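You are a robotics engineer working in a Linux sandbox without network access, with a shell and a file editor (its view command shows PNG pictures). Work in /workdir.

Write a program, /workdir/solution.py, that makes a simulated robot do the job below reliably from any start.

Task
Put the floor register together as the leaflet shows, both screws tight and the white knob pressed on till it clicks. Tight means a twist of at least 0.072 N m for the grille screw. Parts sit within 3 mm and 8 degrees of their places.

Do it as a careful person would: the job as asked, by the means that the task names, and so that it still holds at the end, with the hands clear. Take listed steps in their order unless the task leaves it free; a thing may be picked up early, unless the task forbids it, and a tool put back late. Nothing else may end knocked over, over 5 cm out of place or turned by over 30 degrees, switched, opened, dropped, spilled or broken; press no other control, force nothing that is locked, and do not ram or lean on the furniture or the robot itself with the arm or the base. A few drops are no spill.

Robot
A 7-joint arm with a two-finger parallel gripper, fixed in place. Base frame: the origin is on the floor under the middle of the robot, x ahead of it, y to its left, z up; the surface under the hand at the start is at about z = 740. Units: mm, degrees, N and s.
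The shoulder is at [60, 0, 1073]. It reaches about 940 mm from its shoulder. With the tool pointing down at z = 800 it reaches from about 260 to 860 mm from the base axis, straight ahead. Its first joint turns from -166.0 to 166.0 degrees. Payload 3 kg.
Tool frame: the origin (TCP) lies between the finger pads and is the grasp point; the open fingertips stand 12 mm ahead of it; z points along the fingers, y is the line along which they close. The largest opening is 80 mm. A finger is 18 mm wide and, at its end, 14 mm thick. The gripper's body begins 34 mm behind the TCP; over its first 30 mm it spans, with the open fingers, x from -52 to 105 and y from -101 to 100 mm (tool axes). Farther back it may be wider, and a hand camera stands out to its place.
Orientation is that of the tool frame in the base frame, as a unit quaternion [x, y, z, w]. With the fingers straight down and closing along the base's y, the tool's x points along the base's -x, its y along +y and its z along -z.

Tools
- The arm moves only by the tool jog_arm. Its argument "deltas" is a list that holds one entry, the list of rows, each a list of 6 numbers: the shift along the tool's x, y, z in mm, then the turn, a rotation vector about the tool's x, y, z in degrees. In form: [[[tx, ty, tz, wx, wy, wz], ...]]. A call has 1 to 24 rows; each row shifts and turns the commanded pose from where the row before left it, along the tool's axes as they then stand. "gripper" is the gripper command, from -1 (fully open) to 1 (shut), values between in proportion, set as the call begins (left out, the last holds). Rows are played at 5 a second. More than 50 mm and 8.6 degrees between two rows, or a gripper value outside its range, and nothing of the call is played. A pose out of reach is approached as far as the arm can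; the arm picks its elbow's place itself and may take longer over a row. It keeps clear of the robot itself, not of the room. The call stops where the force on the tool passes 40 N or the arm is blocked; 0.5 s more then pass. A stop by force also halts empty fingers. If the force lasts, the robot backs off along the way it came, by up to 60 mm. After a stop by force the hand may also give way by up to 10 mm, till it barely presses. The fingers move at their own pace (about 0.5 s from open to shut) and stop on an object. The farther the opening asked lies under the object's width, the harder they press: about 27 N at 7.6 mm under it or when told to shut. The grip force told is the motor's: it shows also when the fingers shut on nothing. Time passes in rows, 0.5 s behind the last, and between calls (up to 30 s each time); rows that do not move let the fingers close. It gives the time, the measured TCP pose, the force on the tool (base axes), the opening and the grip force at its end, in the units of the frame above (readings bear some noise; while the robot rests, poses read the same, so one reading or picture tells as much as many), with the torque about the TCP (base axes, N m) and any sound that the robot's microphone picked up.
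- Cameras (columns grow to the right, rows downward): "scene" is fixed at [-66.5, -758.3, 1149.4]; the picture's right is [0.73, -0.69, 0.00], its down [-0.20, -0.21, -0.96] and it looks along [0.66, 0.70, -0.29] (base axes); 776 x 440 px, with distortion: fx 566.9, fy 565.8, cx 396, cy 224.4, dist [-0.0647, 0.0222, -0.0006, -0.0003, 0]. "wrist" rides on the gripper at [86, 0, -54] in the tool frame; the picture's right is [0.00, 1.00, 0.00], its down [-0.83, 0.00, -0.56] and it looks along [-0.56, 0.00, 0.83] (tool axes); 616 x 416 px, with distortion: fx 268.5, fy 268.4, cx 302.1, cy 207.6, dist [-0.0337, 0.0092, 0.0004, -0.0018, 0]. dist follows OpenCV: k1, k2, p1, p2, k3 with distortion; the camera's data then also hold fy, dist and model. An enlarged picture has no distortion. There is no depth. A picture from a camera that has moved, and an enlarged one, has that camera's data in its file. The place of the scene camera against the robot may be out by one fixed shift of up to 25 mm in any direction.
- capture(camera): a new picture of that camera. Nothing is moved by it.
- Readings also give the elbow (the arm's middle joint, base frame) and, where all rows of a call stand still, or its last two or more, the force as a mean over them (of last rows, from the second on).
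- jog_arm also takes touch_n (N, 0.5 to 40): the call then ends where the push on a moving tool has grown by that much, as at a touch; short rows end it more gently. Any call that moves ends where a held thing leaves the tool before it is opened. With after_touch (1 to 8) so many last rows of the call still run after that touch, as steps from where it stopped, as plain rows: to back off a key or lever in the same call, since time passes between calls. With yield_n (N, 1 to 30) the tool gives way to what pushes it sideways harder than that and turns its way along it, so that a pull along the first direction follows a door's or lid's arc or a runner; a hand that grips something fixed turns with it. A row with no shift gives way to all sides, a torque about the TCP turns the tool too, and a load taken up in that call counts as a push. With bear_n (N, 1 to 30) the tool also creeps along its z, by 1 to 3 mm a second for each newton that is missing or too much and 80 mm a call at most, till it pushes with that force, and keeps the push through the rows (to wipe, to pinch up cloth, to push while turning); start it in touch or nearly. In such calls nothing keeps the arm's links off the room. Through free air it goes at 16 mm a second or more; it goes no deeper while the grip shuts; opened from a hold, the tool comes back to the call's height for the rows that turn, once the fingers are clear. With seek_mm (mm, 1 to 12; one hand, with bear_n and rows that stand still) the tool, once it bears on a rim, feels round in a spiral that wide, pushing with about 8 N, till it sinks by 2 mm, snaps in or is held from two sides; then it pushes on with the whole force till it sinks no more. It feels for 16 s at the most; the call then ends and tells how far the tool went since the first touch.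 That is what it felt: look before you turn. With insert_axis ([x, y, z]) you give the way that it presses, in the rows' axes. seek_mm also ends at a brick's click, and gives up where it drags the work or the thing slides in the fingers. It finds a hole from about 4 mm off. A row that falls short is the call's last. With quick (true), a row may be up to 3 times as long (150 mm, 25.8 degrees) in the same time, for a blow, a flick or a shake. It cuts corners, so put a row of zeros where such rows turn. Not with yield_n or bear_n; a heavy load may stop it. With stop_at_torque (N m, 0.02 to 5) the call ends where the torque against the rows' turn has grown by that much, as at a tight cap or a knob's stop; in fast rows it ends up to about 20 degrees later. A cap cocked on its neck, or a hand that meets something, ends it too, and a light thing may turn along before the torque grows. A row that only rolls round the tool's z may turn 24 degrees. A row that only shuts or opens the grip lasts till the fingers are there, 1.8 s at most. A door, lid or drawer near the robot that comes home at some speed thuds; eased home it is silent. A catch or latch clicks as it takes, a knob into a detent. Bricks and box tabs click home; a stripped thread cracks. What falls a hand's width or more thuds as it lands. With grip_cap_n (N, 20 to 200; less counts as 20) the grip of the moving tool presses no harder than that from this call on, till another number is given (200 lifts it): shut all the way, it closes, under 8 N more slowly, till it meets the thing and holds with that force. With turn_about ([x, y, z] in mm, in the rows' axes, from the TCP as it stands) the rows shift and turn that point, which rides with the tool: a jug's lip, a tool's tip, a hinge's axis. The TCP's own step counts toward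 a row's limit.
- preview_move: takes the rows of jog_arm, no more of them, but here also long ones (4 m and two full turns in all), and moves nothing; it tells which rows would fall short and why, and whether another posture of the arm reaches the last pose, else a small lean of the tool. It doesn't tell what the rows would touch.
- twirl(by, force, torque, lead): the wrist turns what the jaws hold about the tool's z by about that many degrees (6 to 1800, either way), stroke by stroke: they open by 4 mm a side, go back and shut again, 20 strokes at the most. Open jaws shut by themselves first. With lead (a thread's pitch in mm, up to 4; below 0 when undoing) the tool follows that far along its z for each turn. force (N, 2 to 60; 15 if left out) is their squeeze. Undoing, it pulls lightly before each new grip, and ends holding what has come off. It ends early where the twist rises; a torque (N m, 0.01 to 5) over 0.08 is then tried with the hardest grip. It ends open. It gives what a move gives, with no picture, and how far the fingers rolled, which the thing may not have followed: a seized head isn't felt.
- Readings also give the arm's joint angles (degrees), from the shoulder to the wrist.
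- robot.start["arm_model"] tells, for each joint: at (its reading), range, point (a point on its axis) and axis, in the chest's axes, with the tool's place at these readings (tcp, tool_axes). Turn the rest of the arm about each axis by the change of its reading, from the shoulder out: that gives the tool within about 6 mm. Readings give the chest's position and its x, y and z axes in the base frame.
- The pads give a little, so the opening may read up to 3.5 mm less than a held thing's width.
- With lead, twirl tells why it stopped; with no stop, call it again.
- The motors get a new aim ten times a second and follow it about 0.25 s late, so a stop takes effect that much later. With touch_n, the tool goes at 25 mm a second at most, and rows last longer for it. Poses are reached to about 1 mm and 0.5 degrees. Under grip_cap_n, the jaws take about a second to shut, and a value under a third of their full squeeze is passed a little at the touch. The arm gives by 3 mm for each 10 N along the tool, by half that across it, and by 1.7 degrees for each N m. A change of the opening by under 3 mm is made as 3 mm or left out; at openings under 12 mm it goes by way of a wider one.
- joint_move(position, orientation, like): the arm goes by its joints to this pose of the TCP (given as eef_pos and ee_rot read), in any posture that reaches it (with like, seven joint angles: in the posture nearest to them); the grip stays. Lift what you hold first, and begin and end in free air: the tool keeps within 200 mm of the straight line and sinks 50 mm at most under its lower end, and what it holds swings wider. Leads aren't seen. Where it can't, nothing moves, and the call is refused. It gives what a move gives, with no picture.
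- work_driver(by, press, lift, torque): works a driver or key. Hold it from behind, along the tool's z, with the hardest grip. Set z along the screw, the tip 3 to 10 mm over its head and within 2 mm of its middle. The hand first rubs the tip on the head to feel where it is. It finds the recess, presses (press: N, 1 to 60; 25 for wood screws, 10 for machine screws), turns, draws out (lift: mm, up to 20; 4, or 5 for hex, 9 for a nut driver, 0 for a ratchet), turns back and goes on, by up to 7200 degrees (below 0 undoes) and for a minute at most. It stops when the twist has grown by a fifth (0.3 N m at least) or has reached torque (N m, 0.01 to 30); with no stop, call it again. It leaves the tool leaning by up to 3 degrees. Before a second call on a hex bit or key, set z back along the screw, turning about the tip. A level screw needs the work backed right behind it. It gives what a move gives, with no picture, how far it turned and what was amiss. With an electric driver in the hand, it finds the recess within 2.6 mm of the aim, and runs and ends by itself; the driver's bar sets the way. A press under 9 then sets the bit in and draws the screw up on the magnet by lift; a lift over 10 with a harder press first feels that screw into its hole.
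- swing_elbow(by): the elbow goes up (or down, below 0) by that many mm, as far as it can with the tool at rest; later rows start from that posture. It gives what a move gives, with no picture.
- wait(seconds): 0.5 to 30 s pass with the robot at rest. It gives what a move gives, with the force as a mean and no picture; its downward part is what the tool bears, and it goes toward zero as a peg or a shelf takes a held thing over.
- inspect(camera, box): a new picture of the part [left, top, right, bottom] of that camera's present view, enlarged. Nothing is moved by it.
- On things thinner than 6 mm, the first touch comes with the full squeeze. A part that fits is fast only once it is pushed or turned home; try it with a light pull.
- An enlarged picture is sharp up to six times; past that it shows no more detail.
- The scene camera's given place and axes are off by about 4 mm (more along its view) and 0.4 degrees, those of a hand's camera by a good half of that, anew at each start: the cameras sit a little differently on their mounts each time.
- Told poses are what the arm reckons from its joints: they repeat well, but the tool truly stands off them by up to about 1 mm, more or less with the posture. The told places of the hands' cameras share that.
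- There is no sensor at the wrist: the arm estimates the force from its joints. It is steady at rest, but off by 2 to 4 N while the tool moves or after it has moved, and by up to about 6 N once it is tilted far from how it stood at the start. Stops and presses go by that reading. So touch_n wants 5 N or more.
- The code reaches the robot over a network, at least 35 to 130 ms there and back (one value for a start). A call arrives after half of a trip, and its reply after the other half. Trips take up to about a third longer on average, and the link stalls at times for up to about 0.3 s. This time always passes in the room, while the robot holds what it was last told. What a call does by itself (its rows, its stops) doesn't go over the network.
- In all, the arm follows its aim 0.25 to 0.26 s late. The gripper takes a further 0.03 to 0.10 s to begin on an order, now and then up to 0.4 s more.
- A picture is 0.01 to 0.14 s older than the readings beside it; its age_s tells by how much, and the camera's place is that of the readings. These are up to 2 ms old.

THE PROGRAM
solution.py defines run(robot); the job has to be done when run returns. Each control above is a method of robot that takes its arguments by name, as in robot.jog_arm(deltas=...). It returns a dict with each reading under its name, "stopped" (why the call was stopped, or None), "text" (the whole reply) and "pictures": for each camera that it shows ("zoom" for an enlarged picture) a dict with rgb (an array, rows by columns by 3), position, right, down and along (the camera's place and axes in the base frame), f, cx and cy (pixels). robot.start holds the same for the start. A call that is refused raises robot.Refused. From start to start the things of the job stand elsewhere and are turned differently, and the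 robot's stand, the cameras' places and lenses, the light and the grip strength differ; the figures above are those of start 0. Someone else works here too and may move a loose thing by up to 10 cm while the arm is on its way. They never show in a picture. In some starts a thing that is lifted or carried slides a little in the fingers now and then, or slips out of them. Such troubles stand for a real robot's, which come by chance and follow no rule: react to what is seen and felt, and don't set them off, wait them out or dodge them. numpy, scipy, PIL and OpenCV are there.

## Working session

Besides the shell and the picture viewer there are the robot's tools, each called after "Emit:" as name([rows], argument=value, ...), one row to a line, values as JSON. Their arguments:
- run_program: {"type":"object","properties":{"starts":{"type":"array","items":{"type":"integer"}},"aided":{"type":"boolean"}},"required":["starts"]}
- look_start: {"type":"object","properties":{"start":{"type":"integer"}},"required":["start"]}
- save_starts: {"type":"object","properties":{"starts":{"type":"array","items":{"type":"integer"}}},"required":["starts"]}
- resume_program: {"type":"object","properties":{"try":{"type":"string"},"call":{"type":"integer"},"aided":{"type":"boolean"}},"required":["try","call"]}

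Start 0 reads:
time_s: 0.0
eef_pos: [510.1, -90.9, 1054.0]
ee_rot: [0.0, 1.0, 0.0, 0.0]
ft_force: [0.0, 0.0, 0.0]
torque: [0.0, 0.0, 0.0]
grip_width: 80.1
finger_force: 0.1
joint angles: [2.7, -14.4, -13.6, 136.8, -4.0, 57.3, -8.3]
elbow: [59.9, -18.8, 1399.1]
chest position: [0.1, 0.0, 1073.0]
chest axes: [[1.0, 0.0, 0.0], [0.0, 1.0, 0.0], [0.0, 0.0, 1.0]]
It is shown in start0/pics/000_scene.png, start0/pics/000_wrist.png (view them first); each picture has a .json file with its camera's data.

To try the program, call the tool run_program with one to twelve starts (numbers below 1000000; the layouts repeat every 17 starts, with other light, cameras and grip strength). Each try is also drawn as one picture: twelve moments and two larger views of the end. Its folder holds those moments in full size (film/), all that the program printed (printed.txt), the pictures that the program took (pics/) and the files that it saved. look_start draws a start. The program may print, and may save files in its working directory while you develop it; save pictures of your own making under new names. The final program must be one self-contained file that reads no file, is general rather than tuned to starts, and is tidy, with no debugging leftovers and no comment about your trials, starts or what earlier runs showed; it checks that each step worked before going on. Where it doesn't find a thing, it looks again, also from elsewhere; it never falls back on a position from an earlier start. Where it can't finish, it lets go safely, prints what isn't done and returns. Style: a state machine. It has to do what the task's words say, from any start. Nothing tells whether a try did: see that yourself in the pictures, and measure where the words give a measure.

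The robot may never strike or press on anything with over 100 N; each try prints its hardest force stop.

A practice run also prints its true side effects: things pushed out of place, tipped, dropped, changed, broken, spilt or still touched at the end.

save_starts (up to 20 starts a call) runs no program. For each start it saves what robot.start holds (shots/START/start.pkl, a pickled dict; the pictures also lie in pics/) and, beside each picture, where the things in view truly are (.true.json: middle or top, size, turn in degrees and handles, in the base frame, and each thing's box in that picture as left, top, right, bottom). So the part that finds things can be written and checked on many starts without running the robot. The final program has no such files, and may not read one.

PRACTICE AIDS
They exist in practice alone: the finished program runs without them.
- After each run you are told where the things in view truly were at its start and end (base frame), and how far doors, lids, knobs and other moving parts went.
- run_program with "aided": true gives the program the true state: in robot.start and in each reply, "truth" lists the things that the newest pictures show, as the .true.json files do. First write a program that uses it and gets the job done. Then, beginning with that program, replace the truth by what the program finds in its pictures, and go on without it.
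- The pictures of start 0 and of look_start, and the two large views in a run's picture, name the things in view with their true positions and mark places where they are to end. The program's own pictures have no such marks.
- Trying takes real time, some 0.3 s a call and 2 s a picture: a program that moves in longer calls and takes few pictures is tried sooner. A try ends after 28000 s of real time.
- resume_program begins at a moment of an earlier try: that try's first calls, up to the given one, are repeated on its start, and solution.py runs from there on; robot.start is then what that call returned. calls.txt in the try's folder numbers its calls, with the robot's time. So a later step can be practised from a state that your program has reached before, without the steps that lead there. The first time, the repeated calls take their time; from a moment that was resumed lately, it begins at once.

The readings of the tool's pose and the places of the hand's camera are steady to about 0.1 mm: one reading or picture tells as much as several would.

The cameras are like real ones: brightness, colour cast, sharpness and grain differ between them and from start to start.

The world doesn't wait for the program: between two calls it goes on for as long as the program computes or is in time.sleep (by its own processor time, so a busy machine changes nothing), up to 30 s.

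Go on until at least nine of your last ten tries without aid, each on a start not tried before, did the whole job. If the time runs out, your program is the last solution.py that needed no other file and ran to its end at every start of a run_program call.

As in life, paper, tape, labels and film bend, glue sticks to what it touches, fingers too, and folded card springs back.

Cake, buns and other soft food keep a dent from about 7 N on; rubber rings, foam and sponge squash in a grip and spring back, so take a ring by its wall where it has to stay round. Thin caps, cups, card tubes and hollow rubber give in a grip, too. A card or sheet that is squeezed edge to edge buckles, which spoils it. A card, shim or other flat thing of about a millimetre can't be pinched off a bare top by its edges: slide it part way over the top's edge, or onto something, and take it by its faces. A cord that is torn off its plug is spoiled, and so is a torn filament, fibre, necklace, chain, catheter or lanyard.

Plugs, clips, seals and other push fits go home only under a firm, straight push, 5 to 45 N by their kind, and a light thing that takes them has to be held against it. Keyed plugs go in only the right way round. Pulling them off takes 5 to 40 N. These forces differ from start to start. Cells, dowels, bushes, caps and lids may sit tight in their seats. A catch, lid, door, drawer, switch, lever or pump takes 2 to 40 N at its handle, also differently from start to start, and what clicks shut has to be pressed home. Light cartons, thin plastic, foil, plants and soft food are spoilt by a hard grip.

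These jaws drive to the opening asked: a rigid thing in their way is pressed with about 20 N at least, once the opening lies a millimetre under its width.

```bash
cd /workdir; ls -laR . | head -50; for f in start0/pics/*.json; do echo $f; cat $f; echo; done; nproc; python3 -V
```

```text
.:
total 16
drwxr-xr-x  4 agent agent 4096 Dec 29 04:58 .
drwxr-xr-x 22 root  root  4096 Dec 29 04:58 ..
drwxr-xr-x  2 agent agent 4096 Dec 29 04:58 pics
drwxr-xr-x  3 agent agent 4096 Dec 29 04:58 start0

./pics:
total 8
drwxr-xr-x 2 agent agent 4096 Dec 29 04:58 .
drwxr-xr-x 4 agent agent 4096 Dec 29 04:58 ..

./start0:
total 12
drwxr-xr-x 3 agent agent 4096 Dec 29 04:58 .
drwxr-xr-x 4 agent agent 4096 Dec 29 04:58 ..
drwxr-xr-x 2 agent agent 4096 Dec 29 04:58 pics

./start0/pics:
total 856
drwxr-xr-x 2 agent agent   4096 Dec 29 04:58 .
drwxr-xr-x 3 agent agent   4096 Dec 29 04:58 ..
-rw-r--r-- 1 agent agent    277 Jan  1  1970 000_scene.json
-rw-r--r-- 1 agent agent 462178 Jan  1  1970 000_scene.png
-rw-r--r-- 1 agent agent    274 Jan  1  1970 000_wrist.json
-rw-r--r-- 1 agent agent 396971 Jan  1  1970 000_wrist.png
start0/pics/000_scene.json
{"position": [-66.5, -758.3, 1149.4], "right": [0.7266, -0.6871, 0.0], "down": [-0.1969, -0.2082, -0.9581], "along": [0.6583, 0.6961, -0.2866], "f": 566.9, "cx": 396.0, "cy": 224.4, "fy": 565.8, "dist": [-0.0647, 0.0222, -0.0006, -0.0003, 0], "model": "radial", "age_s": 0.079}
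start0/pics/000_wrist.json
{"position": [424.5, -92.1, 1108.5], "right": [0.0009, 1.0, -0.0003], "down": [0.8273, -0.0006, 0.5618], "along": [0.5618, -0.0008, -0.8273], "f": 268.5, "cx": 302.1, "cy": 207.6, "fy": 268.4, "dist": [-0.0337, 0.0092, 0.0004, -0.0018, 0], "model": "radial", "age_s": 0.029}
2
Python 3.13.15
```

View /workdir/start0/pics/000_scene.png

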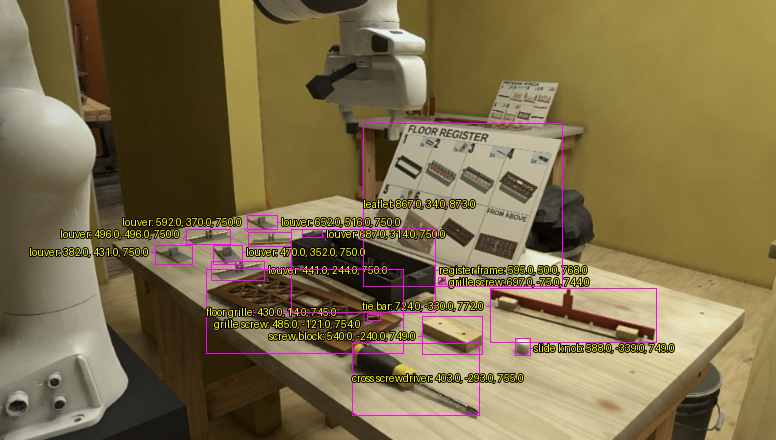

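View /workdir/start0/pics/000_wrist.png

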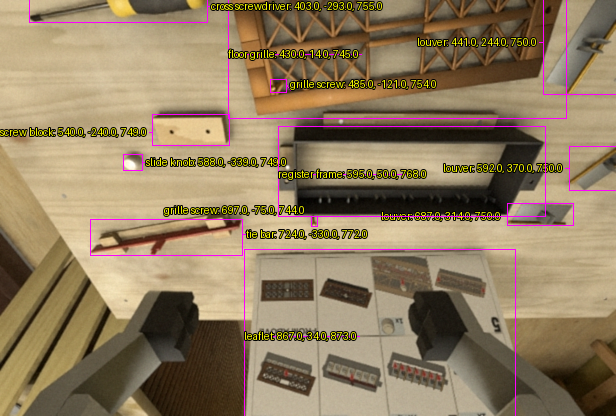

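Emit:
save_starts(starts=[0,1,2,3,4,5,6,7,8,9,10,11,12,13,14,15,16])

```text
shots/0: start.pkl, pics/000_scene.true.json, pics/000_wrist.true.json
shots/1: start.pkl, pics/000_scene.true.json, pics/000_wrist.true.json
shots/2: start.pkl, pics/000_scene.true.json, pics/000_wrist.true.json
shots/3: start.pkl, pics/000_scene.true.json, pics/000_wrist.true.json
shots/4: start.pkl, pics/000_scene.true.json, pics/000_wrist.true.json
shots/5: start.pkl, pics/000_scene.true.json, pics/000_wrist.true.json
shots/6: start.pkl, pics/000_scene.true.json, pics/000_wrist.true.json
shots/7: start.pkl, pics/000_scene.true.json, pics/000_wrist.true.json
shots/8: start.pkl, pics/000_scene.true.json, pics/000_wrist.true.json
shots/9: start.pkl, pics/000_scene.true.json, pics/000_wrist.true.json
shots/10: start.pkl, pics/000_scene.true.json, pics/000_wrist.true.json
shots/11: start.pkl, pics/000_scene.true.json, pics/000_wrist.true.json
shots/12: start.pkl, pics/000_scene.true.json, pics/000_wrist.true.json
shots/13: start.pkl, pics/000_scene.true.json, pics/000_wrist.true.json
shots/14: start.pkl, pics/000_scene.true.json, pics/000_wrist.true.json
shots/15: start.pkl, pics/000_scene.true.json, pics/000_wrist.true.json
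shots/16: start.pkl, pics/000_scene.true.json, pics/000_wrist.true.json
```

Emit:
look_start(start=1)

```text
time_s: 0.0
eef_pos: [451.4, 258.1, 1074.0]
ee_rot: [-0.001, 1.0, 0.0, 0.0]
ft_force: [0.0, 0.0, 0.0]
torque: [0.0, 0.0, 0.0]
grip_width: 80.0
finger_force: 0.0
joint angles: [32.3, -13.5, 1.1, 133.2, 0.3, 60.3, 33.0]
elbow: [64.2, 5.0, 1399.9]
chest position: [0.0, 0.1, 1073.0]
chest axes: [[1.0, 0.0, 0.0], [0.0, 1.0, 0.0], [0.0, 0.0, 1.0]]
pictures: runs/002_start1/pics/000_scene.png, runs/002_start1/pics/000_wrist.png
```

```bash
cd /workdir; ls -R shots/0 runs; cat shots/0/pics/000_scene.true.json; echo; cat shots/0/pics/000_wrist.true.json; python3 -c "
import pickle
d=pickle.load(open('shots/0/start.pkl','rb'))
for k,v in d.items():
    if k=='pictures':
        for c,p in v.items(): print(c,{a:(b if a!='rgb' else b.shape) for a,b in p.items()})
    else: print(k,v)
"
```

```text
runs:
002_start1

runs/002_start1:
pics

runs/002_start1/pics:
000_scene.json
000_scene.png
000_wrist.json
000_wrist.png

shots/0:
pics
start.pkl

shots/0/pics:
000_scene.json
000_scene.png
000_scene.true.json
000_wrist.json
000_wrist.png
000_wrist.true.json
{"time_s": 0.0, "things": [{"name": "louver", "centre": [441.0, 244.0, 750.0], "size": [40.0, 102.0, 21.0], "yaw": -100.0, "tilt": 0, "foot_top_z": [740.0, 761.0], "box": [211, 261, 264, 280]}, {"name": "louver", "centre": [470.0, 352.0, 750.0], "size": [40.0, 102.0, 21.0], "yaw": -12.0, "tilt": 0, "foot_top_z": [740.0, 761.0], "box": [213, 245, 242, 264]}, {"name": "louver", "centre": [382.0, 431.0, 750.0], "size": [40.0, 102.0, 21.0], "yaw": 5.0, "tilt": 0, "foot_top_z": [740.0, 761.0], "box": [155, 245, 192, 264]}, {"name": "louver", "centre": [496.0, 496.0, 750.0], "size": [40.0, 102.0, 21.0], "yaw": -97.0, "tilt": 0, "foot_top_z":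 [740.0, 761.0], "box": [186, 229, 230, 244]}, {"name": "louver", "centre": [652.0, 516.0, 750.0], "size": [40.0, 102.0, 21.0], "yaw": -4.0, "tilt": 0, "foot_top_z": [740.0, 761.0], "box": [247, 215, 277, 229]}, {"name": "louver", "centre": [687.0, 314.0, 750.0], "size": [40.0, 102.0, 21.0], "yaw": 178.0, "tilt": 0, "foot_top_z": [740.0, 761.0], "box": [302, 229, 322, 237]}, {"name": "louver", "centre": [592.0, 370.0, 750.0], "size": [40.0, 102.0, 21.0], "yaw": 55.0, "tilt": 0, "foot_top_z": [740.0, 761.0], "box": [248, 232, 291, 246]}, {"name": "tie bar", "centre": [724.0, -330.0, 772.0], "size": [276.0, 4.0, 54.0], "yaw": -78.0, "tilt": 0, "foot_top_z": [745.0, 798.0], "box": [490, 288, 656, 342]}, {"name": "floor grille", "centre": [430.0, 14.0, 745.0], "size": [350.0, 138.0, 11.0], "yaw": -82.0, "tilt": 0, "foot_top_z": [740.0, 751.0], "box": [206, 269, 403, 353]}, {"name": "grille screw", "centre": [697.0, -75.0, 744.0], "size": [9.0, 9.0, 20.0], "yaw": -172.0, "tilt": 81, "foot_top_z": [737.0, 750.0], "box": [438, 277, 445, 284]}, {"name": "grille screw", "centre": [485.0, -121.0, 754.0], "size": [9.0, 9.0, 20.0], "yaw": 120.0, "tilt": 79, "foot_top_z": [748.0, 761.0], "box": [367, 314, 380, 320]}, {"name": "slide knob", "centre": [588.0, -339.0, 749.0], "size": [20.0, 20.0, 18.0], "yaw": 116.0, "tilt": 0, "foot_top_z": [740.0, 758.0], "box": [515, 338, 530, 355]}, {"name": "register frame", "centre": [595.0, 50.0, 768.0], "size": [346.0, 110.0, 56.0], "yaw": -90.0, "tilt": 0, "foot_top_z": [740.0, 796.0], "box": [291, 229, 435, 312]}, {"name": "screw block", "centre": [540.0, -240.0, 749.0], "size": [90.0, 36.0, 19.0], "yaw": -90.0, "tilt": 0, "foot_top_z": [740.0, 759.0], "box": [422, 316, 482, 354]}, {"name": "cross screwdriver", "centre": [403.0, -293.0, 755.0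], "size": [204.0, 34.0, 31.0], "yaw": -83.0, "tilt": 0, "foot_top_z": [740.0, 771.0], "handles": [[396.0, -237.0, 755.0]], "box": [352, 343, 479, 415]}, {"name": "leaflet", "centre": [867.0, 34.0, 873.0], "size": [420.0, 193.0, 265.0], "yaw": -89.0, "tilt": 0, "foot_top_z": [740.0, 1005.0], "box": [363, 123, 562, 286]}]}
{"time_s": 0.0, "things": [{"name": "louver", "centre": [441.0, 244.0, 750.0], "size": [40.0, 102.0, 21.0], "yaw": -100.0, "tilt": 0, "foot_top_z": [740.0, 761.0], "box": [543, -6, 617, 94]}, {"name": "louver", "centre": [470.0, 352.0, 750.0], "size": [40.0, 102.0, 21.0], "yaw": -12.0, "tilt": 0, "foot_top_z": [740.0, 761.0]}, {"name": "louver", "centre": [382.0, 431.0, 750.0], "size": [40.0, 102.0, 21.0], "yaw": 5.0, "tilt": 0, "foot_top_z": [740.0, 761.0]}, {"name": "louver", "centre": [496.0, 496.0, 750.0], "size": [40.0, 102.0, 21.0], "yaw": -97.0, "tilt": 0, "foot_top_z": [740.0, 761.0]}, {"name": "louver", "centre": [652.0, 516.0, 750.0], "size": [40.0, 102.0, 21.0], "yaw": -4.0, "tilt": 0, "foot_top_z": [740.0, 761.0]}, {"name": "louver", "centre": [687.0, 314.0, 750.0], "size": [40.0, 102.0, 21.0], "yaw": 178.0, "tilt": 0, "foot_top_z": [740.0, 761.0], "box": [507, 203, 573, 225]}, {"name": "louver", "centre": [592.0, 370.0, 750.0], "size": [40.0, 102.0, 21.0], "yaw": 55.0, "tilt": 0, "foot_top_z": [740.0, 761.0], "box": [569, 146, 618, 190]}, {"name": "tie bar", "centre": [724.0, -330.0, 772.0], "size": [276.0, 4.0, 54.0], "yaw": -78.0, "tilt": 0, "foot_top_z": [745.0, 798.0], "box": [90, 219, 242, 255]}, {"name": "floor grille", "centre": [430.0, 14.0, 745.0], "size": [350.0, 138.0, 11.0], "yaw": -82.0, "tilt": 0, "foot_top_z": [740.0, 751.0], "box": [228, -10, 566, 118]}, {"name": "grille screw", "centre": [697.0, -75.0, 744.0], "size": [9.0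, 9.0, 20.0], "yaw": -172.0, "tilt": 81, "foot_top_z": [737.0, 750.0], "box": [311, 216, 317, 226]}, {"name": "grille screw", "centre": [485.0, -121.0, 754.0], "size": [9.0, 9.0, 20.0], "yaw": 120.0, "tilt": 79, "foot_top_z": [748.0, 761.0], "box": [270, 79, 286, 92]}, {"name": "slide knob", "centre": [588.0, -339.0, 749.0], "size": [20.0, 20.0, 18.0], "yaw": 116.0, "tilt": 0, "foot_top_z": [740.0, 758.0], "box": [123, 154, 142, 170]}, {"name": "register frame", "centre": [595.0, 50.0, 768.0], "size": [346.0, 110.0, 56.0], "yaw": -90.0, "tilt": 0, "foot_top_z": [740.0, 796.0], "box": [278, 126, 545, 216]}, {"name": "screw block", "centre": [540.0, -240.0, 749.0], "size": [90.0, 36.0, 19.0], "yaw": -90.0, "tilt": 0, "foot_top_z": [740.0, 759.0], "box": [152, 114, 229, 145]}, {"name": "cross screwdriver", "centre": [403.0, -293.0, 755.0], "size": [204.0, 34.0, 31.0], "yaw": -83.0, "tilt": 0, "foot_top_z": [740.0, 771.0], "handles": [[396.0, -237.0, 755.0]], "box": [29, -9, 207, 22]}, {"name": "leaflet", "centre": [867.0, 34.0, 873.0], "size": [420.0, 193.0, 265.0], "yaw": -89.0, "tilt": 0, "foot_top_z": [740.0, 1005.0], "box": [244, 249, 515, 425]}]}stopped None
text time_s: 0.0
eef_pos: [510.1, -90.9, 1054.0]
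ee_rot: [0.0, 1.0, 0.0, 0.0]
ft_force: [0.0, 0.0, 0.0]
torque: [0.0, 0.0, 0.0]
grip_width: 80.1
finger_force: 0.1
joint angles: [2.7, -14.4, -13.6, 136.8, -4.0, 57.3, -8.3]
elbow: [59.9, -18.8, 1399.1]
chest position: [0.1, 0.0, 1073.0]
chest axes: [[1.0, 0.0, 0.0], [0.0, 1.0, 0.0], [0.0, 0.0, 1.0]]
time_s 0.0
eef_pos [510.1, -90.9, 1054.0]
ee_rot [0.0, 1.0, 0.0, 0.0]
ft_force [0.0, 0.0, 0.0]
torque [0.0, 0.0, 0.0]
grip_width 80.1
finger_force 0.1
joint angles [2.7, -14.4, -13.6, 136.8, -4.0, 57.3, -8.3]
elbow [59.9, -18.8, 1399.1]
chest position [0.1, 0.0, 1073.0]
chest axes [[1.0, 0.0, 0.0], [0.0, 1.0, 0.0], [0.0, 0.0, 1.0]]
scene {'position': array([ -66.5, -758.3, 1149.4]), 'right': array([ 0.7266, -0.6871,  0.    ]), 'down': array([-0.1969, -0.2082, -0.9581]), 'along': array([ 0.6583,  0.6961, -0.2866]), 'f': 566.9, 'cx': 396.0, 'cy': 224.4, 'fy': 565.8, 'dist': array([-0.0647,  0.0222, -0.0006, -0.0003,  0.    ]), 'model': 'radial', 'age_s': 0.079, 'rgb': (440, 776, 3)}
wrist {'position': array([ 424.5,  -92.1, 1108.5]), 'right': array([ 9.e-04,  1.e+00, -3.e-04]), 'down': array([ 8.273e-01, -6.000e-04,  5.618e-01]), 'along': array([ 5.618e-01, -8.000e-04, -8.273e-01]), 'f': 268.5, 'cx': 302.1, 'cy': 207.6, 'fy': 268.4, 'dist': array([-0.0337,  0.0092,  0.0004, -0.0018,  0.    ]), 'model': 'radial', 'age_s': 0.029, 'rgb': (416, 616, 3)}
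arm_model {'at': [2.72, -14.4, -13.6, 136.77, -3.97, 57.31, -8.29], 'range': [[-164.0, 164.0], [-99.0, 99.0], [-164.0, 164.0], [6.0, 174.0], [-164.0, 164.0], [-33.0, 179.0], [-209.0, 119.0]], 'point': [[60.0, 0.0, 0.0], [60.0, 0.0, 0.0], [-18.5, -3.7, 306.1], [60.0, -19.4, 326.0], [422.9, -78.2, 187.9], [422.9, -78.2, 187.9], [510.0, -90.9, 80.9]], 'axis': [[0.0, 0.0, 1.0], [-0.0474, 0.9989, 0.0], [-0.2485, -0.0118, 0.9686], [0.1814, 0.9817, 0.0585], [0.8328, -0.1217, -0.5401], [0.1447, 0.9895, 0.0002], [0.0, 0.0003, -1.0]], 'slides': [False, False, False, False, False, False, False], 'tcp': [510.0, -90.9, -19.1], 'tool_axes': [[-1.0, 0.0005, 0.0], [0.0005, 1.0, 0.0003], [0.0, 0.0003, -1.0]]}
```

View /workdir/runs/002_start1/pics/000_scene.png

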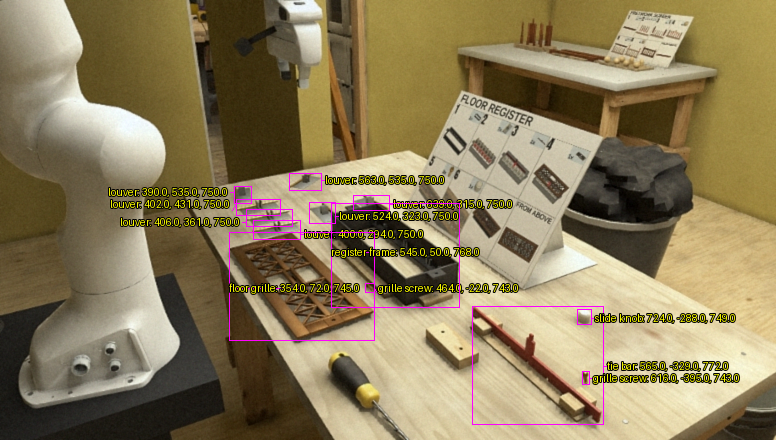

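View /workdir/runs/002_start1/pics/000_wrist.png

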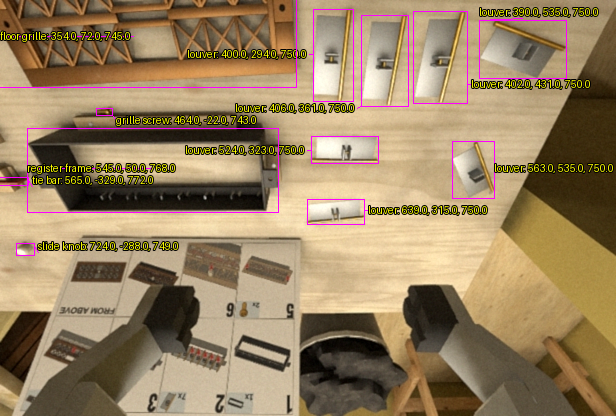

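```bash
cd /workdir; python3 - <<'E'
import json
for s in range(17):
    t=json.load(open(f'shots/{s}/pics/000_scene.true.json'))['things']
    t2=json.load(open(f'shots/{s}/pics/000_wrist.true.json'))['things']
    import pickle
    d=pickle.load(open(f'shots/{s}/start.pkl','rb'))
    print('==',s,len(t),len(t2),d['eef_pos'],d['pictures']['scene']['position'], d['chest position'], d['pictures']['wrist']['f'])
    print('  L:',' '.join(f"({x['centre'][0]:.0f},{x['centre'][1]:.0f},{x['centre'][2]:.0f};{x['yaw']:.0f},{x['tilt']})" for x in t if x['name']=='louver'))
    for x in t:
        if x['name']!='louver': print('  ',x['name'],x['centre'],x['size'],x['yaw'],x['tilt'])
E
```

```text
== 0 16 16 [510.1, -90.9, 1054.0] [ -66.5 -758.3 1149.4] [0.1, 0.0, 1073.0] 268.5
  L: (441,244,750;-100,0) (470,352,750;-12,0) (382,431,750;5,0) (496,496,750;-97,0) (652,516,750;-4,0) (687,314,750;178,0) (592,370,750;55,0)
   tie bar [724.0, -330.0, 772.0] [276.0, 4.0, 54.0] -78.0 0
   floor grille [430.0, 14.0, 745.0] [350.0, 138.0, 11.0] -82.0 0
   grille screw [697.0, -75.0, 744.0] [9.0, 9.0, 20.0] -172.0 81
   grille screw [485.0, -121.0, 754.0] [9.0, 9.0, 20.0] 120.0 79
   slide knob [588.0, -339.0, 749.0] [20.0, 20.0, 18.0] 116.0 0
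   register frame [595.0, 50.0, 768.0] [346.0, 110.0, 56.0] -90.0 0
   screw block [540.0, -240.0, 749.0] [90.0, 36.0, 19.0] -90.0 0
   cross screwdriver [403.0, -293.0, 755.0] [204.0, 34.0, 31.0] -83.0 0
   leaflet [867.0, 34.0, 873.0] [420.0, 193.0, 265.0] -89.0 0
== 1 13 13 [451.4, 258.1, 1074.0] [  74.4 -803.3 1274.9] [0.0, 0.1, 1073.0] 268.5
  L: (400,294,750;-92,0) (406,361,750;-91,0) (402,431,750;-89,0) (390,535,750;-15,0) (563,535,750;-54,0) (639,315,750;-173,0) (524,323,750;179,0)
   tie bar [565.0, -329.0, 772.0] [276.0, 4.0, 54.0] -91.0 0
   floor grille [354.0, 72.0, 745.0] [350.0, 138.0, 11.0] -88.0 0
   grille screw [464.0, -22.0, 743.0] [9.0, 9.0, 20.0] -169.0 81
   grille screw [616.0, -395.0, 743.0] [9.0, 9.0, 20.0] -72.0 81
   slide knob [724.0, -288.0, 749.0] [20.0, 20.0, 18.0] 21.0 0
   register frame [545.0, 50.0, 768.0] [346.0, 110.0, 56.0] -90.0 0
== 2 15 15 [373.5, 91.0, 1077.1] [  56.  -734.1 1137.3] [0.1, -0.0, 1072.9] 268.5
  L: (400,372,750;-86,0) (385,452,750;114,0) (459,553,750;-114,0) (331,647,750;40,0) (656,413,750;1,0) (559,447,750;-11,0) (682,534,750;97,0)
   tie bar [571.0, -212.0, 772.0] [276.0, 4.0, 54.0] -94.0 0
   floor grille [372.0, 134.0, 745.0] [350.0, 138.0, 11.0] -85.0 0
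   grille screw [682.0, -287.0, 743.0] [9.0, 9.0, 20.0] -21.0 81
   grille screw [647.0, -189.0, 743.0] [9.0, 9.0, 20.0] 84.0 81
   slide knob [419.0, -240.0, 749.0] [20.0, 20.0, 18.0] -44.0 0
   register frame [545.0, 150.0, 768.0] [346.0, 110.0, 56.0] -90.0 0
   screw block [490.0, -140.0, 749.0] [90.0, 36.0, 19.0] -90.0 0
   cross screwdriver [356.0, -222.0, 755.0] [204.0, 34.0, 31.0] -83.0 0
== 3 13 13 [408.5, -64.9, 999.6] [-497.9 -800.1 1125. ] [-0.1, 0.1, 1073.1] 268.5
  L: (501,-57,750;-151,0) (605,-7,750;-23,0) (736,44,750;94,0) (575,136,750;147,0) (601,-160,750;20,0) (712,-230,750;-43,0) (678,-93,750;66,0)
   tie bar [286.0, -717.0, 772.0] [276.0, 4.0, 54.0] -126.0 0
   floor grille [271.0, -256.0, 745.0] [350.0, 138.0, 11.0] -128.0 0
   grille screw [272.0, -188.0, 750.0] [9.0, 9.0, 20.0] 33.0 180
   grille screw [398.0, -536.0, 743.0] [9.0, 9.0, 20.0] 24.0 81
   slide knob [247.0, -470.0, 749.0] [20.0, 20.0, 18.0] -142.0 0
   register frame [421.0, -350.0, 768.0] [346.0, 110.0, 56.0] -135.0 0
== 4 14 14 [409.7, -69.8, 1042.3] [ 167.5 -839.5 1223.6] [-0.0, 0.0, 1072.9] 268.5
  L: (452,281,750;-73,0) (815,320,750;-112,0) (704,212,750;8,0) (588,479,750;61,0) (390,404,750;-105,0) (600,319,750;-34,0) (387,514,750;-180,0)
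   tie bar [669.0, -301.0, 772.0] [276.0, 4.0, 54.0] -96.0 0
   floor grille [416.0, 12.0, 745.0] [350.0, 138.0, 11.0] -96.0 0
   grille screw [582.0, -161.0, 743.0] [9.0, 9.0, 20.0] 92.0 81
   slide knob [598.0, -258.0, 749.0] [20.0, 20.0, 18.0] 163.0 0
   register frame [595.0, 50.0, 768.0] [346.0, 110.0, 56.0] -90.0 0
   screw block [540.0, -240.0, 749.0] [90.0, 36.0, 19.0] -90.0 0
   cross screwdriver [380.0, -301.0, 755.0] [204.0, 34.0, 31.0] -96.0 0
== 5 12 12 [303.7, 470.2, 1101.7] [-213.   766.5 1198.7] [0.0, 0.1, 1072.9] 268.5
  L: (454,423,750;151,0) (585,428,750;-74,0) (431,528,750;-81,0) (453,649,750;-165,0) (792,437,750;50,0) (566,612,750;-70,0) (613,510,750;-90,0)
   tie bar [681.0, -187.0, 772.0] [276.0, 4.0, 54.0] -93.0 0
   floor grille [456.0, 146.0, 745.0] [350.0, 138.0, 11.0] -90.0 0
   grille screw [614.0, -219.0, 743.0] [9.0, 9.0, 20.0] -80.0 81
   grille screw [501.0, 75.0, 755.0] [9.0, 9.0, 20.0] 3.0 81
   slide knob [624.0, -327.0, 749.0] [20.0, 20.0, 18.0] -42.0 0
== 6 12 12 [359.2, 397.1, 1073.2] [ 241.1 -816.  1331.1] [-0.0, 0.0, 1072.9] 268.5
  L: (449,350,750;-100,0) (357,564,750;-111,0) (330,402,750;-40,0) (487,564,750;-134,0) (573,296,750;36,0) (695,281,750;7,0) (689,482,750;70,0)
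   tie bar [571.0, -301.0, 772.0] [276.0, 4.0, 54.0] -92.0 0
   floor grille [379.0, 60.0, 745.0] [350.0, 138.0, 11.0] -84.0 0
   grille screw [412.0, -202.0, 743.0] [9.0, 9.0, 20.0] -157.0 81
   grille screw [691.0, -310.0, 743.0] [9.0, 9.0, 20.0] -70.0 81
   slide knob [631.0, -438.0, 749.0] [20.0, 20.0, 18.0] 149.0 0
== 7 13 13 [423.0, 296.9, 1091.6] [ 747.8 -507.5 1117.9] [0.1, -0.0, 1073.0] 268.5
  L: (291,545,750;159,0) (161,532,750;-41,0) (128,431,750;47,0) (92,662,750;69,0) (429,620,750;-129,0) (340,780,750;145,0) (183,777,750;2,0)
   tie bar [758.0, 226.0, 772.0] [276.0, 4.0, 54.0] -44.0 0
   floor grille [401.0, 282.0, 745.0] [350.0, 138.0, 11.0] -49.0 0
   grille screw [744.0, 69.0, 743.0] [9.0, 9.0, 20.0] -136.0 81
   slide knob [818.0, 266.0, 749.0] [20.0, 20.0, 18.0] -124.0 0
   register frame [491.0, 421.0, 768.0] [346.0, 110.0, 56.0] -45.0 0
   screw block [658.0, 177.0, 749.0] [90.0, 36.0, 19.0] -45.0 0
== 8 16 16 [426.8, -1.3, 995.5] [ -34.3 -736.6 1244.6] [-0.0, 0.0, 1073.2] 268.5
  L: (548,293,750;54,0) (385,370,750;-33,0) (377,496,750;133,0) (485,469,750;-9,0) (711,315,750;154,0) (678,449,750;168,0) (652,140,750;7,0)
   tie bar [582.0, -366.0, 772.0] [276.0, 4.0, 54.0] -106.0 0
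   floor grille [374.0, 5.0, 745.0] [350.0, 138.0, 11.0] -91.0 0
   grille screw [668.0, -65.0, 743.0] [9.0, 9.0, 20.0] -93.0 81
   grille screw [395.0, -217.0, 743.0] [9.0, 9.0, 20.0] -64.0 81
   slide knob [649.0, -174.0, 749.0] [20.0, 20.0, 18.0] 54.0 0
   register frame [545.0, 0.0, 768.0] [346.0, 110.0, 56.0] -90.0 0
   screw block [490.0, -290.0, 749.0] [90.0, 36.0, 19.0] -90.0 0
   cross screwdriver [319.0, -312.0, 755.0] [204.0, 34.0, 31.0] -102.0 0
   leaflet [809.0, -5.0, 873.0] [420.0, 193.0, 265.0] -90.0 0
== 9 15 15 [517.3, 30.1, 1005.7] [  66.2  896.3 1165.7] [0.0, 0.0, 1073.0] 268.5
  L: (420,240,750;-101,0) (410,363,750;-96,0) (314,390,750;173,0) (411,488,750;93,0) (562,222,750;-83,0) (541,345,750;-90,0) (592,438,750;161,0)
   tie bar [676.0, -345.0, 772.0] [276.0, 4.0, 54.0] -76.0 0
   floor grille [380.0, 2.0, 745.0] [350.0, 138.0, 11.0] -91.0 0
   grille screw [398.0, -88.0, 751.0] [9.0, 9.0, 20.0] -51.0 142
   grille screw [340.0, -207.0, 743.0] [9.0, 9.0, 20.0] -175.0 81
   slide knob [564.0, -452.0, 749.0] [20.0, 20.0, 18.0] -12.0 0
   register frame [545.0, 0.0, 768.0] [346.0, 110.0, 56.0] -90.0 0
   leaflet [810.0, 83.0, 873.0] [420.0, 193.0, 265.0] -91.0 0
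   screw block [490.0, -290.0, 749.0] [90.0, 36.0, 19.0] -90.0 0
== 10 12 12 [220.1, 320.5, 1011.1] [ -30.1 -716.7 1252.6] [-0.0, 0.0, 1073.0] 268.5
  L: (402,327,750;-83,0) (481,446,750;-88,0) (524,583,750;-133,0) (352,441,750;143,0) (511,342,750;25,0) (363,583,750;64,0) (643,354,750;-156,0)
   tie bar [566.0, -289.0, 772.0] [276.0, 4.0, 54.0] -81.0 0
   floor grille [397.0, 87.0, 745.0] [350.0, 138.0, 11.0] -90.0 0
   grille screw [642.0, -244.0, 743.0] [9.0, 9.0, 20.0] -99.0 81
   grille screw [658.0, -354.0, 743.0] [9.0, 9.0, 20.0] -17.0 81
   slide knob [754.0, -252.0, 749.0] [20.0, 20.0, 18.0] -102.0 0
== 11 16 16 [392.9, -383.7, 1036.4] [ 310.6  809.3 1069. ] [0.0, 0.0, 1073.0] 268.5
  L: (516,-21,750;-127,0) (555,143,750;-47,0) (607,96,750;-50,0) (701,137,750;-138,0) (778,77,750;126,0) (671,-53,750;-5,0) (756,-147,750;175,0)
   tie bar [219.0, -581.0, 772.0] [276.0, 4.0, 54.0] -125.0 0
   floor grille [351.0, -184.0, 745.0] [350.0, 138.0, 11.0] -142.0 0
   grille screw [285.0, -173.0, 754.0] [9.0, 9.0, 20.0] -79.0 76
   grille screw [279.0, -217.0, 749.0] [9.0, 9.0, 20.0] -176.0 39
   slide knob [324.0, -449.0, 749.0] [20.0, 20.0, 18.0] -38.0 0
   leaflet [598.0, -459.0, 873.0] [420.0, 193.0, 265.0] -128.0 0
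   register frame [491.0, -279.0, 768.0] [346.0, 110.0, 56.0] -135.0 0
   screw block [247.0, -445.0, 749.0] [90.0, 36.0, 19.0] -135.0 0
   cross screwdriver [131.0, -436.0, 755.0] [204.0, 34.0, 31.0] -142.0 0
== 12 12 12 [250.1, 371.7, 1049.2] [ 262.  -847.4 1107.1] [0.1, 0.0, 1073.1] 268.5
  L: (487,535,750;157,0) (353,334,750;-15,0) (671,276,750;-7,0) (374,496,750;-18,0) (497,276,750;-103,0) (524,352,750;-91,0) (620,476,750;-53,0)
   tie bar [575.0, -278.0, 772.0] [276.0, 4.0, 54.0] -92.0 0
   floor grille [393.0, 31.0, 745.0] [350.0, 138.0, 11.0] -93.0 0
   grille screw [668.0, -34.0, 743.0] [9.0, 9.0, 20.0] -123.0 81
   grille screw [463.0, -326.0, 743.0] [9.0, 9.0, 20.0] 93.0 81
   slide knob [636.0, -106.0, 749.0] [20.0, 20.0, 18.0] -104.0 0
== 13 15 15 [441.2, -12.8, 1029.6] [ 216.  -786.6 1234.3] [0.1, -0.2, 1072.8] 268.5
  L: (384,322,750;109,0) (498,448,750;-92,0) (345,485,750;-110,0) (500,588,750;-136,0) (496,345,750;154,0) (660,358,750;2,0) (590,357,750;-12,0)
   tie bar [601.0, -258.0, 772.0] [276.0, 4.0, 54.0] -85.0 0
   floor grille [380.0, 61.0, 745.0] [350.0, 138.0, 11.0] -97.0 0
   grille screw [390.0, -328.0, 743.0] [9.0, 9.0, 20.0] -106.0 81
   slide knob [774.0, -211.0, 749.0] [20.0, 20.0, 18.0] -164.0 0
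   register frame [545.0, 100.0, 768.0] [346.0, 110.0, 56.0] -90.0 0
   screw block [490.0, -190.0, 749.0] [90.0, 36.0, 19.0] -90.0 0
   cross screwdriver [341.0, -251.0, 755.0] [204.0, 34.0, 31.0] -91.0 0
   slotted block [601.0, -258.0, 749.0] [240.0, 40.0, 18.0] -85.0 0
== 14 16 16 [441.9, -8.8, 1011.8] [ -29.3 -726.5 1224.9] [0.0, 0.1, 1073.0] 268.5
  L: (460,284,750;-84,0) (476,359,750;-86,0) (360,320,750;-11,0) (463,481,750;64,0) (573,526,750;-16,0) (611,397,750;-89,0) (773,327,750;99,0)
   tie bar [707.0, -301.0, 772.0] [276.0, 4.0, 54.0] -93.0 0
   floor grille [443.0, 55.0, 745.0] [350.0, 138.0, 11.0] -87.0 0
   grille screw [383.0, -90.0, 753.0] [9.0, 9.0, 20.0] -144.0 71
   grille screw [648.0, -215.0, 743.0] [9.0, 9.0, 20.0] -95.0 81
   slide knob [474.0, -172.0, 749.0] [20.0, 20.0, 18.0] 37.0 0
   register frame [595.0, 50.0, 768.0] [346.0, 110.0, 56.0] -90.0 0
   screw block [540.0, -240.0, 749.0] [90.0, 36.0, 19.0] -90.0 0
   cross screwdriver [449.0, -329.0, 755.0] [204.0, 34.0, 31.0] -98.0 0
   leaflet [850.0, 42.0, 873.0] [420.0, 193.0, 265.0] -89.0 0
== 15 16 16 [461.5, -149.5, 1009.8] [ -81.9 -748.2 1346. ] [-0.0, 0.1, 1073.1] 268.5
  L: (343,277,750;-112,0) (397,376,750;-73,0) (421,493,750;-73,0) (360,566,750;-87,0) (654,243,750;-19,0) (495,291,750;-92,0) (594,405,750;-17,0)
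   tie bar [582.0, -346.0, 772.0] [276.0, 4.0, 54.0] -90.0 0
   floor grille [369.0, 45.0, 745.0] [350.0, 138.0, 11.0] -87.0 0
   grille screw [485.0, -373.0, 743.0] [9.0, 9.0, 20.0] -105.0 81
   grille screw [645.0, -88.0, 743.0] [9.0, 9.0, 20.0] 174.0 81
   slide knob [749.0, -312.0, 749.0] [20.0, 20.0, 18.0] -167.0 0
   screw block [490.0, -240.0, 749.0] [90.0, 36.0, 19.0] -90.0 0
   cross screwdriver [337.0, -284.0, 755.0] [204.0, 34.0, 31.0] -74.0 0
   register frame [545.0, 50.0, 768.0] [346.0, 110.0, 56.0] -90.0 0
   slotted block [582.0, -346.0, 749.0] [240.0, 40.0, 18.0] -90.0 0
== 16 16 16 [474.3, 104.8, 1044.5] [-140.6  982.4 1268.8] [0.1, 0.1, 1073.1] 268.5
  L: (353,407,750;-84,0) (342,487,750;-87,0) (330,578,750;87,0) (385,648,750;-93,0) (556,460,750;-93,0) (613,636,750;173,0) (459,716,750;-94,0)
   tie bar [584.0, -152.0, 772.0] [276.0, 4.0, 54.0] -91.0 0
   floor grille [363.0, 188.0, 745.0] [350.0, 138.0, 11.0] -91.0 0
   grille screw [436.0, 19.0, 743.0] [9.0, 9.0, 20.0] -15.0 81
   grille screw [343.0, 127.0, 754.0] [9.0, 9.0, 20.0] 96.0 76
   slide knob [438.0, -196.0, 749.0] [20.0, 20.0, 18.0] -5.0 0
   register frame [545.0, 200.0, 768.0] [346.0, 110.0, 56.0] -90.0 0
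   screw block [490.0, -90.0, 749.0] [90.0, 36.0, 19.0] -90.0 0
   leaflet [781.0, 102.0, 873.0] [420.0, 193.0, 265.0] -89.0 0
   slotted block [584.0, -152.0, 749.0] [240.0, 40.0, 18.0] -91.0 0
```

```bash
mkdir -p /workdir/dev; cd /workdir; cat > dev/base.py <<'E'
import numpy as np, cv2, math, pickle
from scipy.spatial.transform import Rotation as Rot

def pose(r):
    return np.array(r['eef_pos'],float), Rot.from_quat(r['ee_rot']).as_matrix()
def down(yaw, tilt=0.0):
    """tool pointing down; camera looks toward yaw; tilt>0 raises fingers toward yaw"""
    R0=np.array([[-1,0,0],[0,1,0],[0,0,-1.]])
    return Rot.from_euler('z',yaw,degrees=True).as_matrix()@Rot.from_euler('y',-tilt,degrees=True).as_matrix()@R0
def rows_to(p,R,p2,R2,step=45,astep=8):
    rv=Rot.from_matrix(R.T@R2).as_rotvec(degrees=True)
    n=max(1,int(math.ceil(max(np.linalg.norm(p2-p)/step,np.linalg.norm(rv)/astep))))
    rows=[];Rc=R.copy();dR=Rot.from_rotvec(rv/n,degrees=True).as_matrix()
    for i in range(n):
        rows.append([float(v) for v in np.r_[Rc.T@(p2-p)/n,rv/n]]);Rc=Rc@dR
    return rows
class A:
    def __init__(s,robot):
        s.r=robot;s.last=robot.start
    def go(s,p2,R2,step=45,astep=8,**kw):
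        p,R=pose(s.last)
        rows=rows_to(p,R,np.array(p2,float),R2,step,astep)
        for i in range(0,len(rows),24):
            s.last=s.r.jog_arm(deltas=[rows[i:i+24]],**kw)
            if s.last['stopped']: print('STOP',s.last['stopped']);break
        return s.last
E
cat dev/base.py > solution.py; cat >> solution.py <<'E'
def run(robot):
    a=A(robot)
    print(robot.start.keys())
    r=robot.inspect(camera='scene',box=[363,120,565,290]); print(r['text']); print(r.keys(), {k:(v.shape if k=='rgb' else v) for k,v in r['pictures']['zoom'].items()})
    r=a.go([600,34,1000],down(0,30)); print(r['text']); print(r.keys(), r['pictures'].keys())
    r=robot.capture(camera='wrist'); print(r['text'])
    for box in ([130,60,330,220],[290,60,490,220],[130,180,330,340],[290,180,490,340]):
        r=robot.inspect(camera='wrist',box=box)
        print({k:(v.shape if k=='rgb' else v) for k,v in r['pictures']['zoom'].items()})
E
```

```text
(no output)
```

Emit:
run_program(starts=[0], aided=true)

```text
start 0: the program ran to its end; ended at 2 s after 7 calls; force stops 0; side effects: none; picture: runs/003_start0/film.png
truly, at the start (base frame, mm): louver middle [441.0, 244.0, 750.0], turned -100.0 degrees; louver middle [470.0, 352.0, 750.0], turned -12.0 degrees; louver middle [382.0, 431.0, 750.0], turned 5.0 degrees; louver middle [496.0, 496.0, 750.0], turned -97.0 degrees; louver middle [652.0, 516.0, 750.0], turned -4.0 degrees; louver middle [687.0, 314.0, 750.0], turned 178.0 degrees; louver middle [592.0, 370.0, 750.0], turned 55.0 degrees; tie bar middle [724.0, -330.0, 772.0], turned -78.0 degrees; floor grille middle [430.0, 14.0, 745.0], turned -82.0 degrees; grille screw middle [697.0, -75.0, 744.0], turned -172.0 degrees; grille screw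 middle [485.0, -121.0, 754.0], turned 120.0 degrees; slide knob middle [588.0, -339.0, 749.0], turned 116.0 degrees; register frame middle [595.0, 50.0, 768.0], turned -90.0 degrees; screw block middle [540.0, -240.0, 749.0], turned -90.0 degrees; cross screwdriver middle [403.0, -293.0, 755.0], turned -83.0 degrees; leaflet middle [867.0, 34.0, 873.0], turned -89.0 degrees
truly, at the end (base frame, mm): louver middle [441.0, 244.0, 750.0], turned -100.0 degrees; louver middle [470.0, 352.0, 750.0], turned -12.0 degrees; louver middle [382.0, 431.0, 750.0], turned 5.0 degrees; louver middle [496.0, 496.0, 750.0], turned -97.0 degrees; louver middle [652.0, 516.0, 750.0], turned -4.0 degrees; louver middle [687.0, 314.0, 750.0], turned 178.0 degrees; louver middle [592.0, 370.0, 750.0], turned 55.0 degrees; tie bar middle [724.0, -330.0, 772.0], turned -78.0 degrees; floor grille middle [430.0, 14.0, 745.0], turned -82.0 degrees; grille screw middle [697.0, -75.0, 744.0], turned -172.0 degrees; grille screw middle [485.0, -121.0, 754.0], turned 120.0 degrees; slide knob middle [588.0, -339.0, 749.0], turned 116.0 degrees; register frame middle [595.0, 50.0, 768.0], turned -90.0 degrees; leaflet middle [867.0, 34.0, 873.0], turned -89.0 degrees; screw block middle [540.0, -240.0, 749.0], turned -90.0 degrees; cross screwdriver middle [403.0, -293.0, 755.0], turned -83.0 degrees
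dict_keys(['stopped', 'text', 'time_s', 'eef_pos', 'ee_rot', 'ft_force', 'torque', 'grip_width', 'finger_force', 'joint angles', 'elbow', 'chest position', 'chest axes', 'truth', 'pictures', 'arm_model'])
2.58 times; it has an f, cx and cy of its own
dict_keys(['stopped', 'text', '2.58 times; it has an f, cx and cy of its own', 'truth', 'pictures']) {'position': array([ -66.5, -758.3, 1149.4]), 'right': array([ 0.7266, -0.6871,  0.    ]), 'down': array([-0.1969, -0.2082, -0.9581]), 'along': array([ 0.6583,  0.6961, -0.2866]), 'f': 1462.2, 'cx': 210.8, 'cy': 271.6, 'age_s': 0.102, 'rgb': (443, 776, 3)}
time_s: 1.5
eef_pos: [599.7, 32.8, 1000.3]
ee_rot: [0.003, 0.967, -0.002, 0.256]
ft_force: [-0.5, 1.1, -0.4]
torque: [-0.35, -0.06, 0.01]
grip_width: 80.1
finger_force: 0.1
joint angles: [5.5, -3.2, -3.3, 145.9, -11.5, 7.7, 13.4]
elbow: [125.0, 1.2, 1393.0]
joints allow a turn about the tool's z of: [110.0, -230.0]
chest position: [0.2, -0.1, 1073.0]
chest axes: [[1.0, 0.0, -0.0001], [0.0, 1.0, 0.0001], [0.0001, -0.0001, 1.0]]
dict_keys(['stopped', 'text', 'time_s', 'eef_pos', 'ee_rot', 'ft_force', 'torque', 'grip_width', 'finger_force', 'joint angles', 'elbow', "joints allow a turn about the tool's z of", 'chest position', 'chest axes', 'truth', 'pictures']) dict_keys([])
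taken
{'position': array([ 498.2,   33. , 1004.6]), 'right': array([ 0.0034,  1.    , -0.0013]), 'down': array([ 4.383e-01, -4.000e-04,  8.988e-01]), 'along': array([ 0.8988, -0.0036, -0.4383]), 'f': 687.7, 'cx': 495.5, 'cy': 385.1, 'age_s': 0.039, 'rgb': (417, 616, 3)}
{'position': array([ 498.2,   32.9, 1004.6]), 'right': array([ 3.5e-03,  1.0e+00, -9.0e-04]), 'down': array([ 4.38e-01, -7.00e-04,  8.99e-01]), 'along': array([ 0.899 , -0.0036, -0.438 ]), 'f': 682.7, 'cx': 77.8, 'cy': 385.1, 'age_s': 0.029, 'rgb': (417, 616, 3)}
{'position': array([ 498.1,   33.1, 1004.5]), 'right': array([ 3.1e-03,  1.0e+00, -7.0e-04]), 'down': array([ 4.378e-01, -8.000e-04,  8.991e-01]), 'along': array([ 0.8991, -0.0031, -0.4378]), 'f': 689.6, 'cx': 495.7, 'cy': 71.7, 'age_s': 0.019, 'rgb': (417, 616, 3)}
{'position': array([ 498.1,   33.1, 1004.5]), 'right': array([ 3.1e-03,  1.0e+00, -6.0e-04]), 'down': array([ 4.377e-01, -8.000e-04,  8.991e-01]), 'along': array([ 0.8991, -0.0031, -0.4377]), 'f': 684.9, 'cx': 77.7, 'cy': 71.7, 'age_s': 0.042, 'rgb': (417, 616, 3)}
```

```bash
cd /workdir; ls -R runs/003_start0; cat runs/003_start0/calls.txt; cat runs/003_start0/pics/*zoom*.json | head -c 1500
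```

```text
runs/003_start0:
calls.txt
film
film.png
pics
printed.txt
solution.py

runs/003_start0/film:
00_0s.png
01_0s.png
02_0s.png
03_0s.png
04_0s.png
05_0s.png
06_2s.png
07_2s.png
08_2s.png
09_2s.png
10_2s.png
11_2s.png

runs/003_start0/pics:
000_scene.json
000_scene.png
000_wrist.json
000_wrist.png
001_zoom.json
001_zoom.png
003_wrist.json
003_wrist.png
004_zoom.json
004_zoom.png
005_zoom.json
005_zoom.png
006_zoom.json
006_zoom.png
007_zoom.json
007_zoom.png
1 0.1 s inspect
2 1.5 s jog_arm
3 1.6 s capture
4 1.7 s inspect
5 1.8 s inspect
6 2.1 s inspect
7 2.1 s inspect
{"position": [-66.5, -758.3, 1149.4], "right": [0.7266, -0.6871, 0.0], "down": [-0.1969, -0.2082, -0.9581], "along": [0.6583, 0.6961, -0.2866], "f": 1462.2, "cx": 210.8, "cy": 271.6, "age_s": 0.102}{"position": [498.2, 33.0, 1004.6], "right": [0.0034, 1.0, -0.0013], "down": [0.4383, -0.0004, 0.8988], "along": [0.8988, -0.0036, -0.4383], "f": 687.7, "cx": 495.5, "cy": 385.1, "age_s": 0.039}{"position": [498.2, 32.9, 1004.6], "right": [0.0035, 1.0, -0.0009], "down": [0.438, -0.0007, 0.899], "along": [0.899, -0.0036, -0.438], "f": 682.7, "cx": 77.8, "cy": 385.1, "age_s": 0.029}{"position": [498.1, 33.1, 1004.5], "right": [0.0031, 1.0, -0.0007], "down": [0.4378, -0.0008, 0.8991], "along": [0.8991, -0.0031, -0.4378], "f": 689.6, "cx": 495.7, "cy": 71.7, "age_s": 0.019}{"position": [498.1, 33.1, 1004.5], "right": [0.0031, 1.0, -0.0006], "down": [0.4377, -0.0008, 0.8991], "along": [0.8991, -0.0031, -0.4377], "f": 684.9, "cx": 77.7, "cy": 71.7, "age_s": 0.042}
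```

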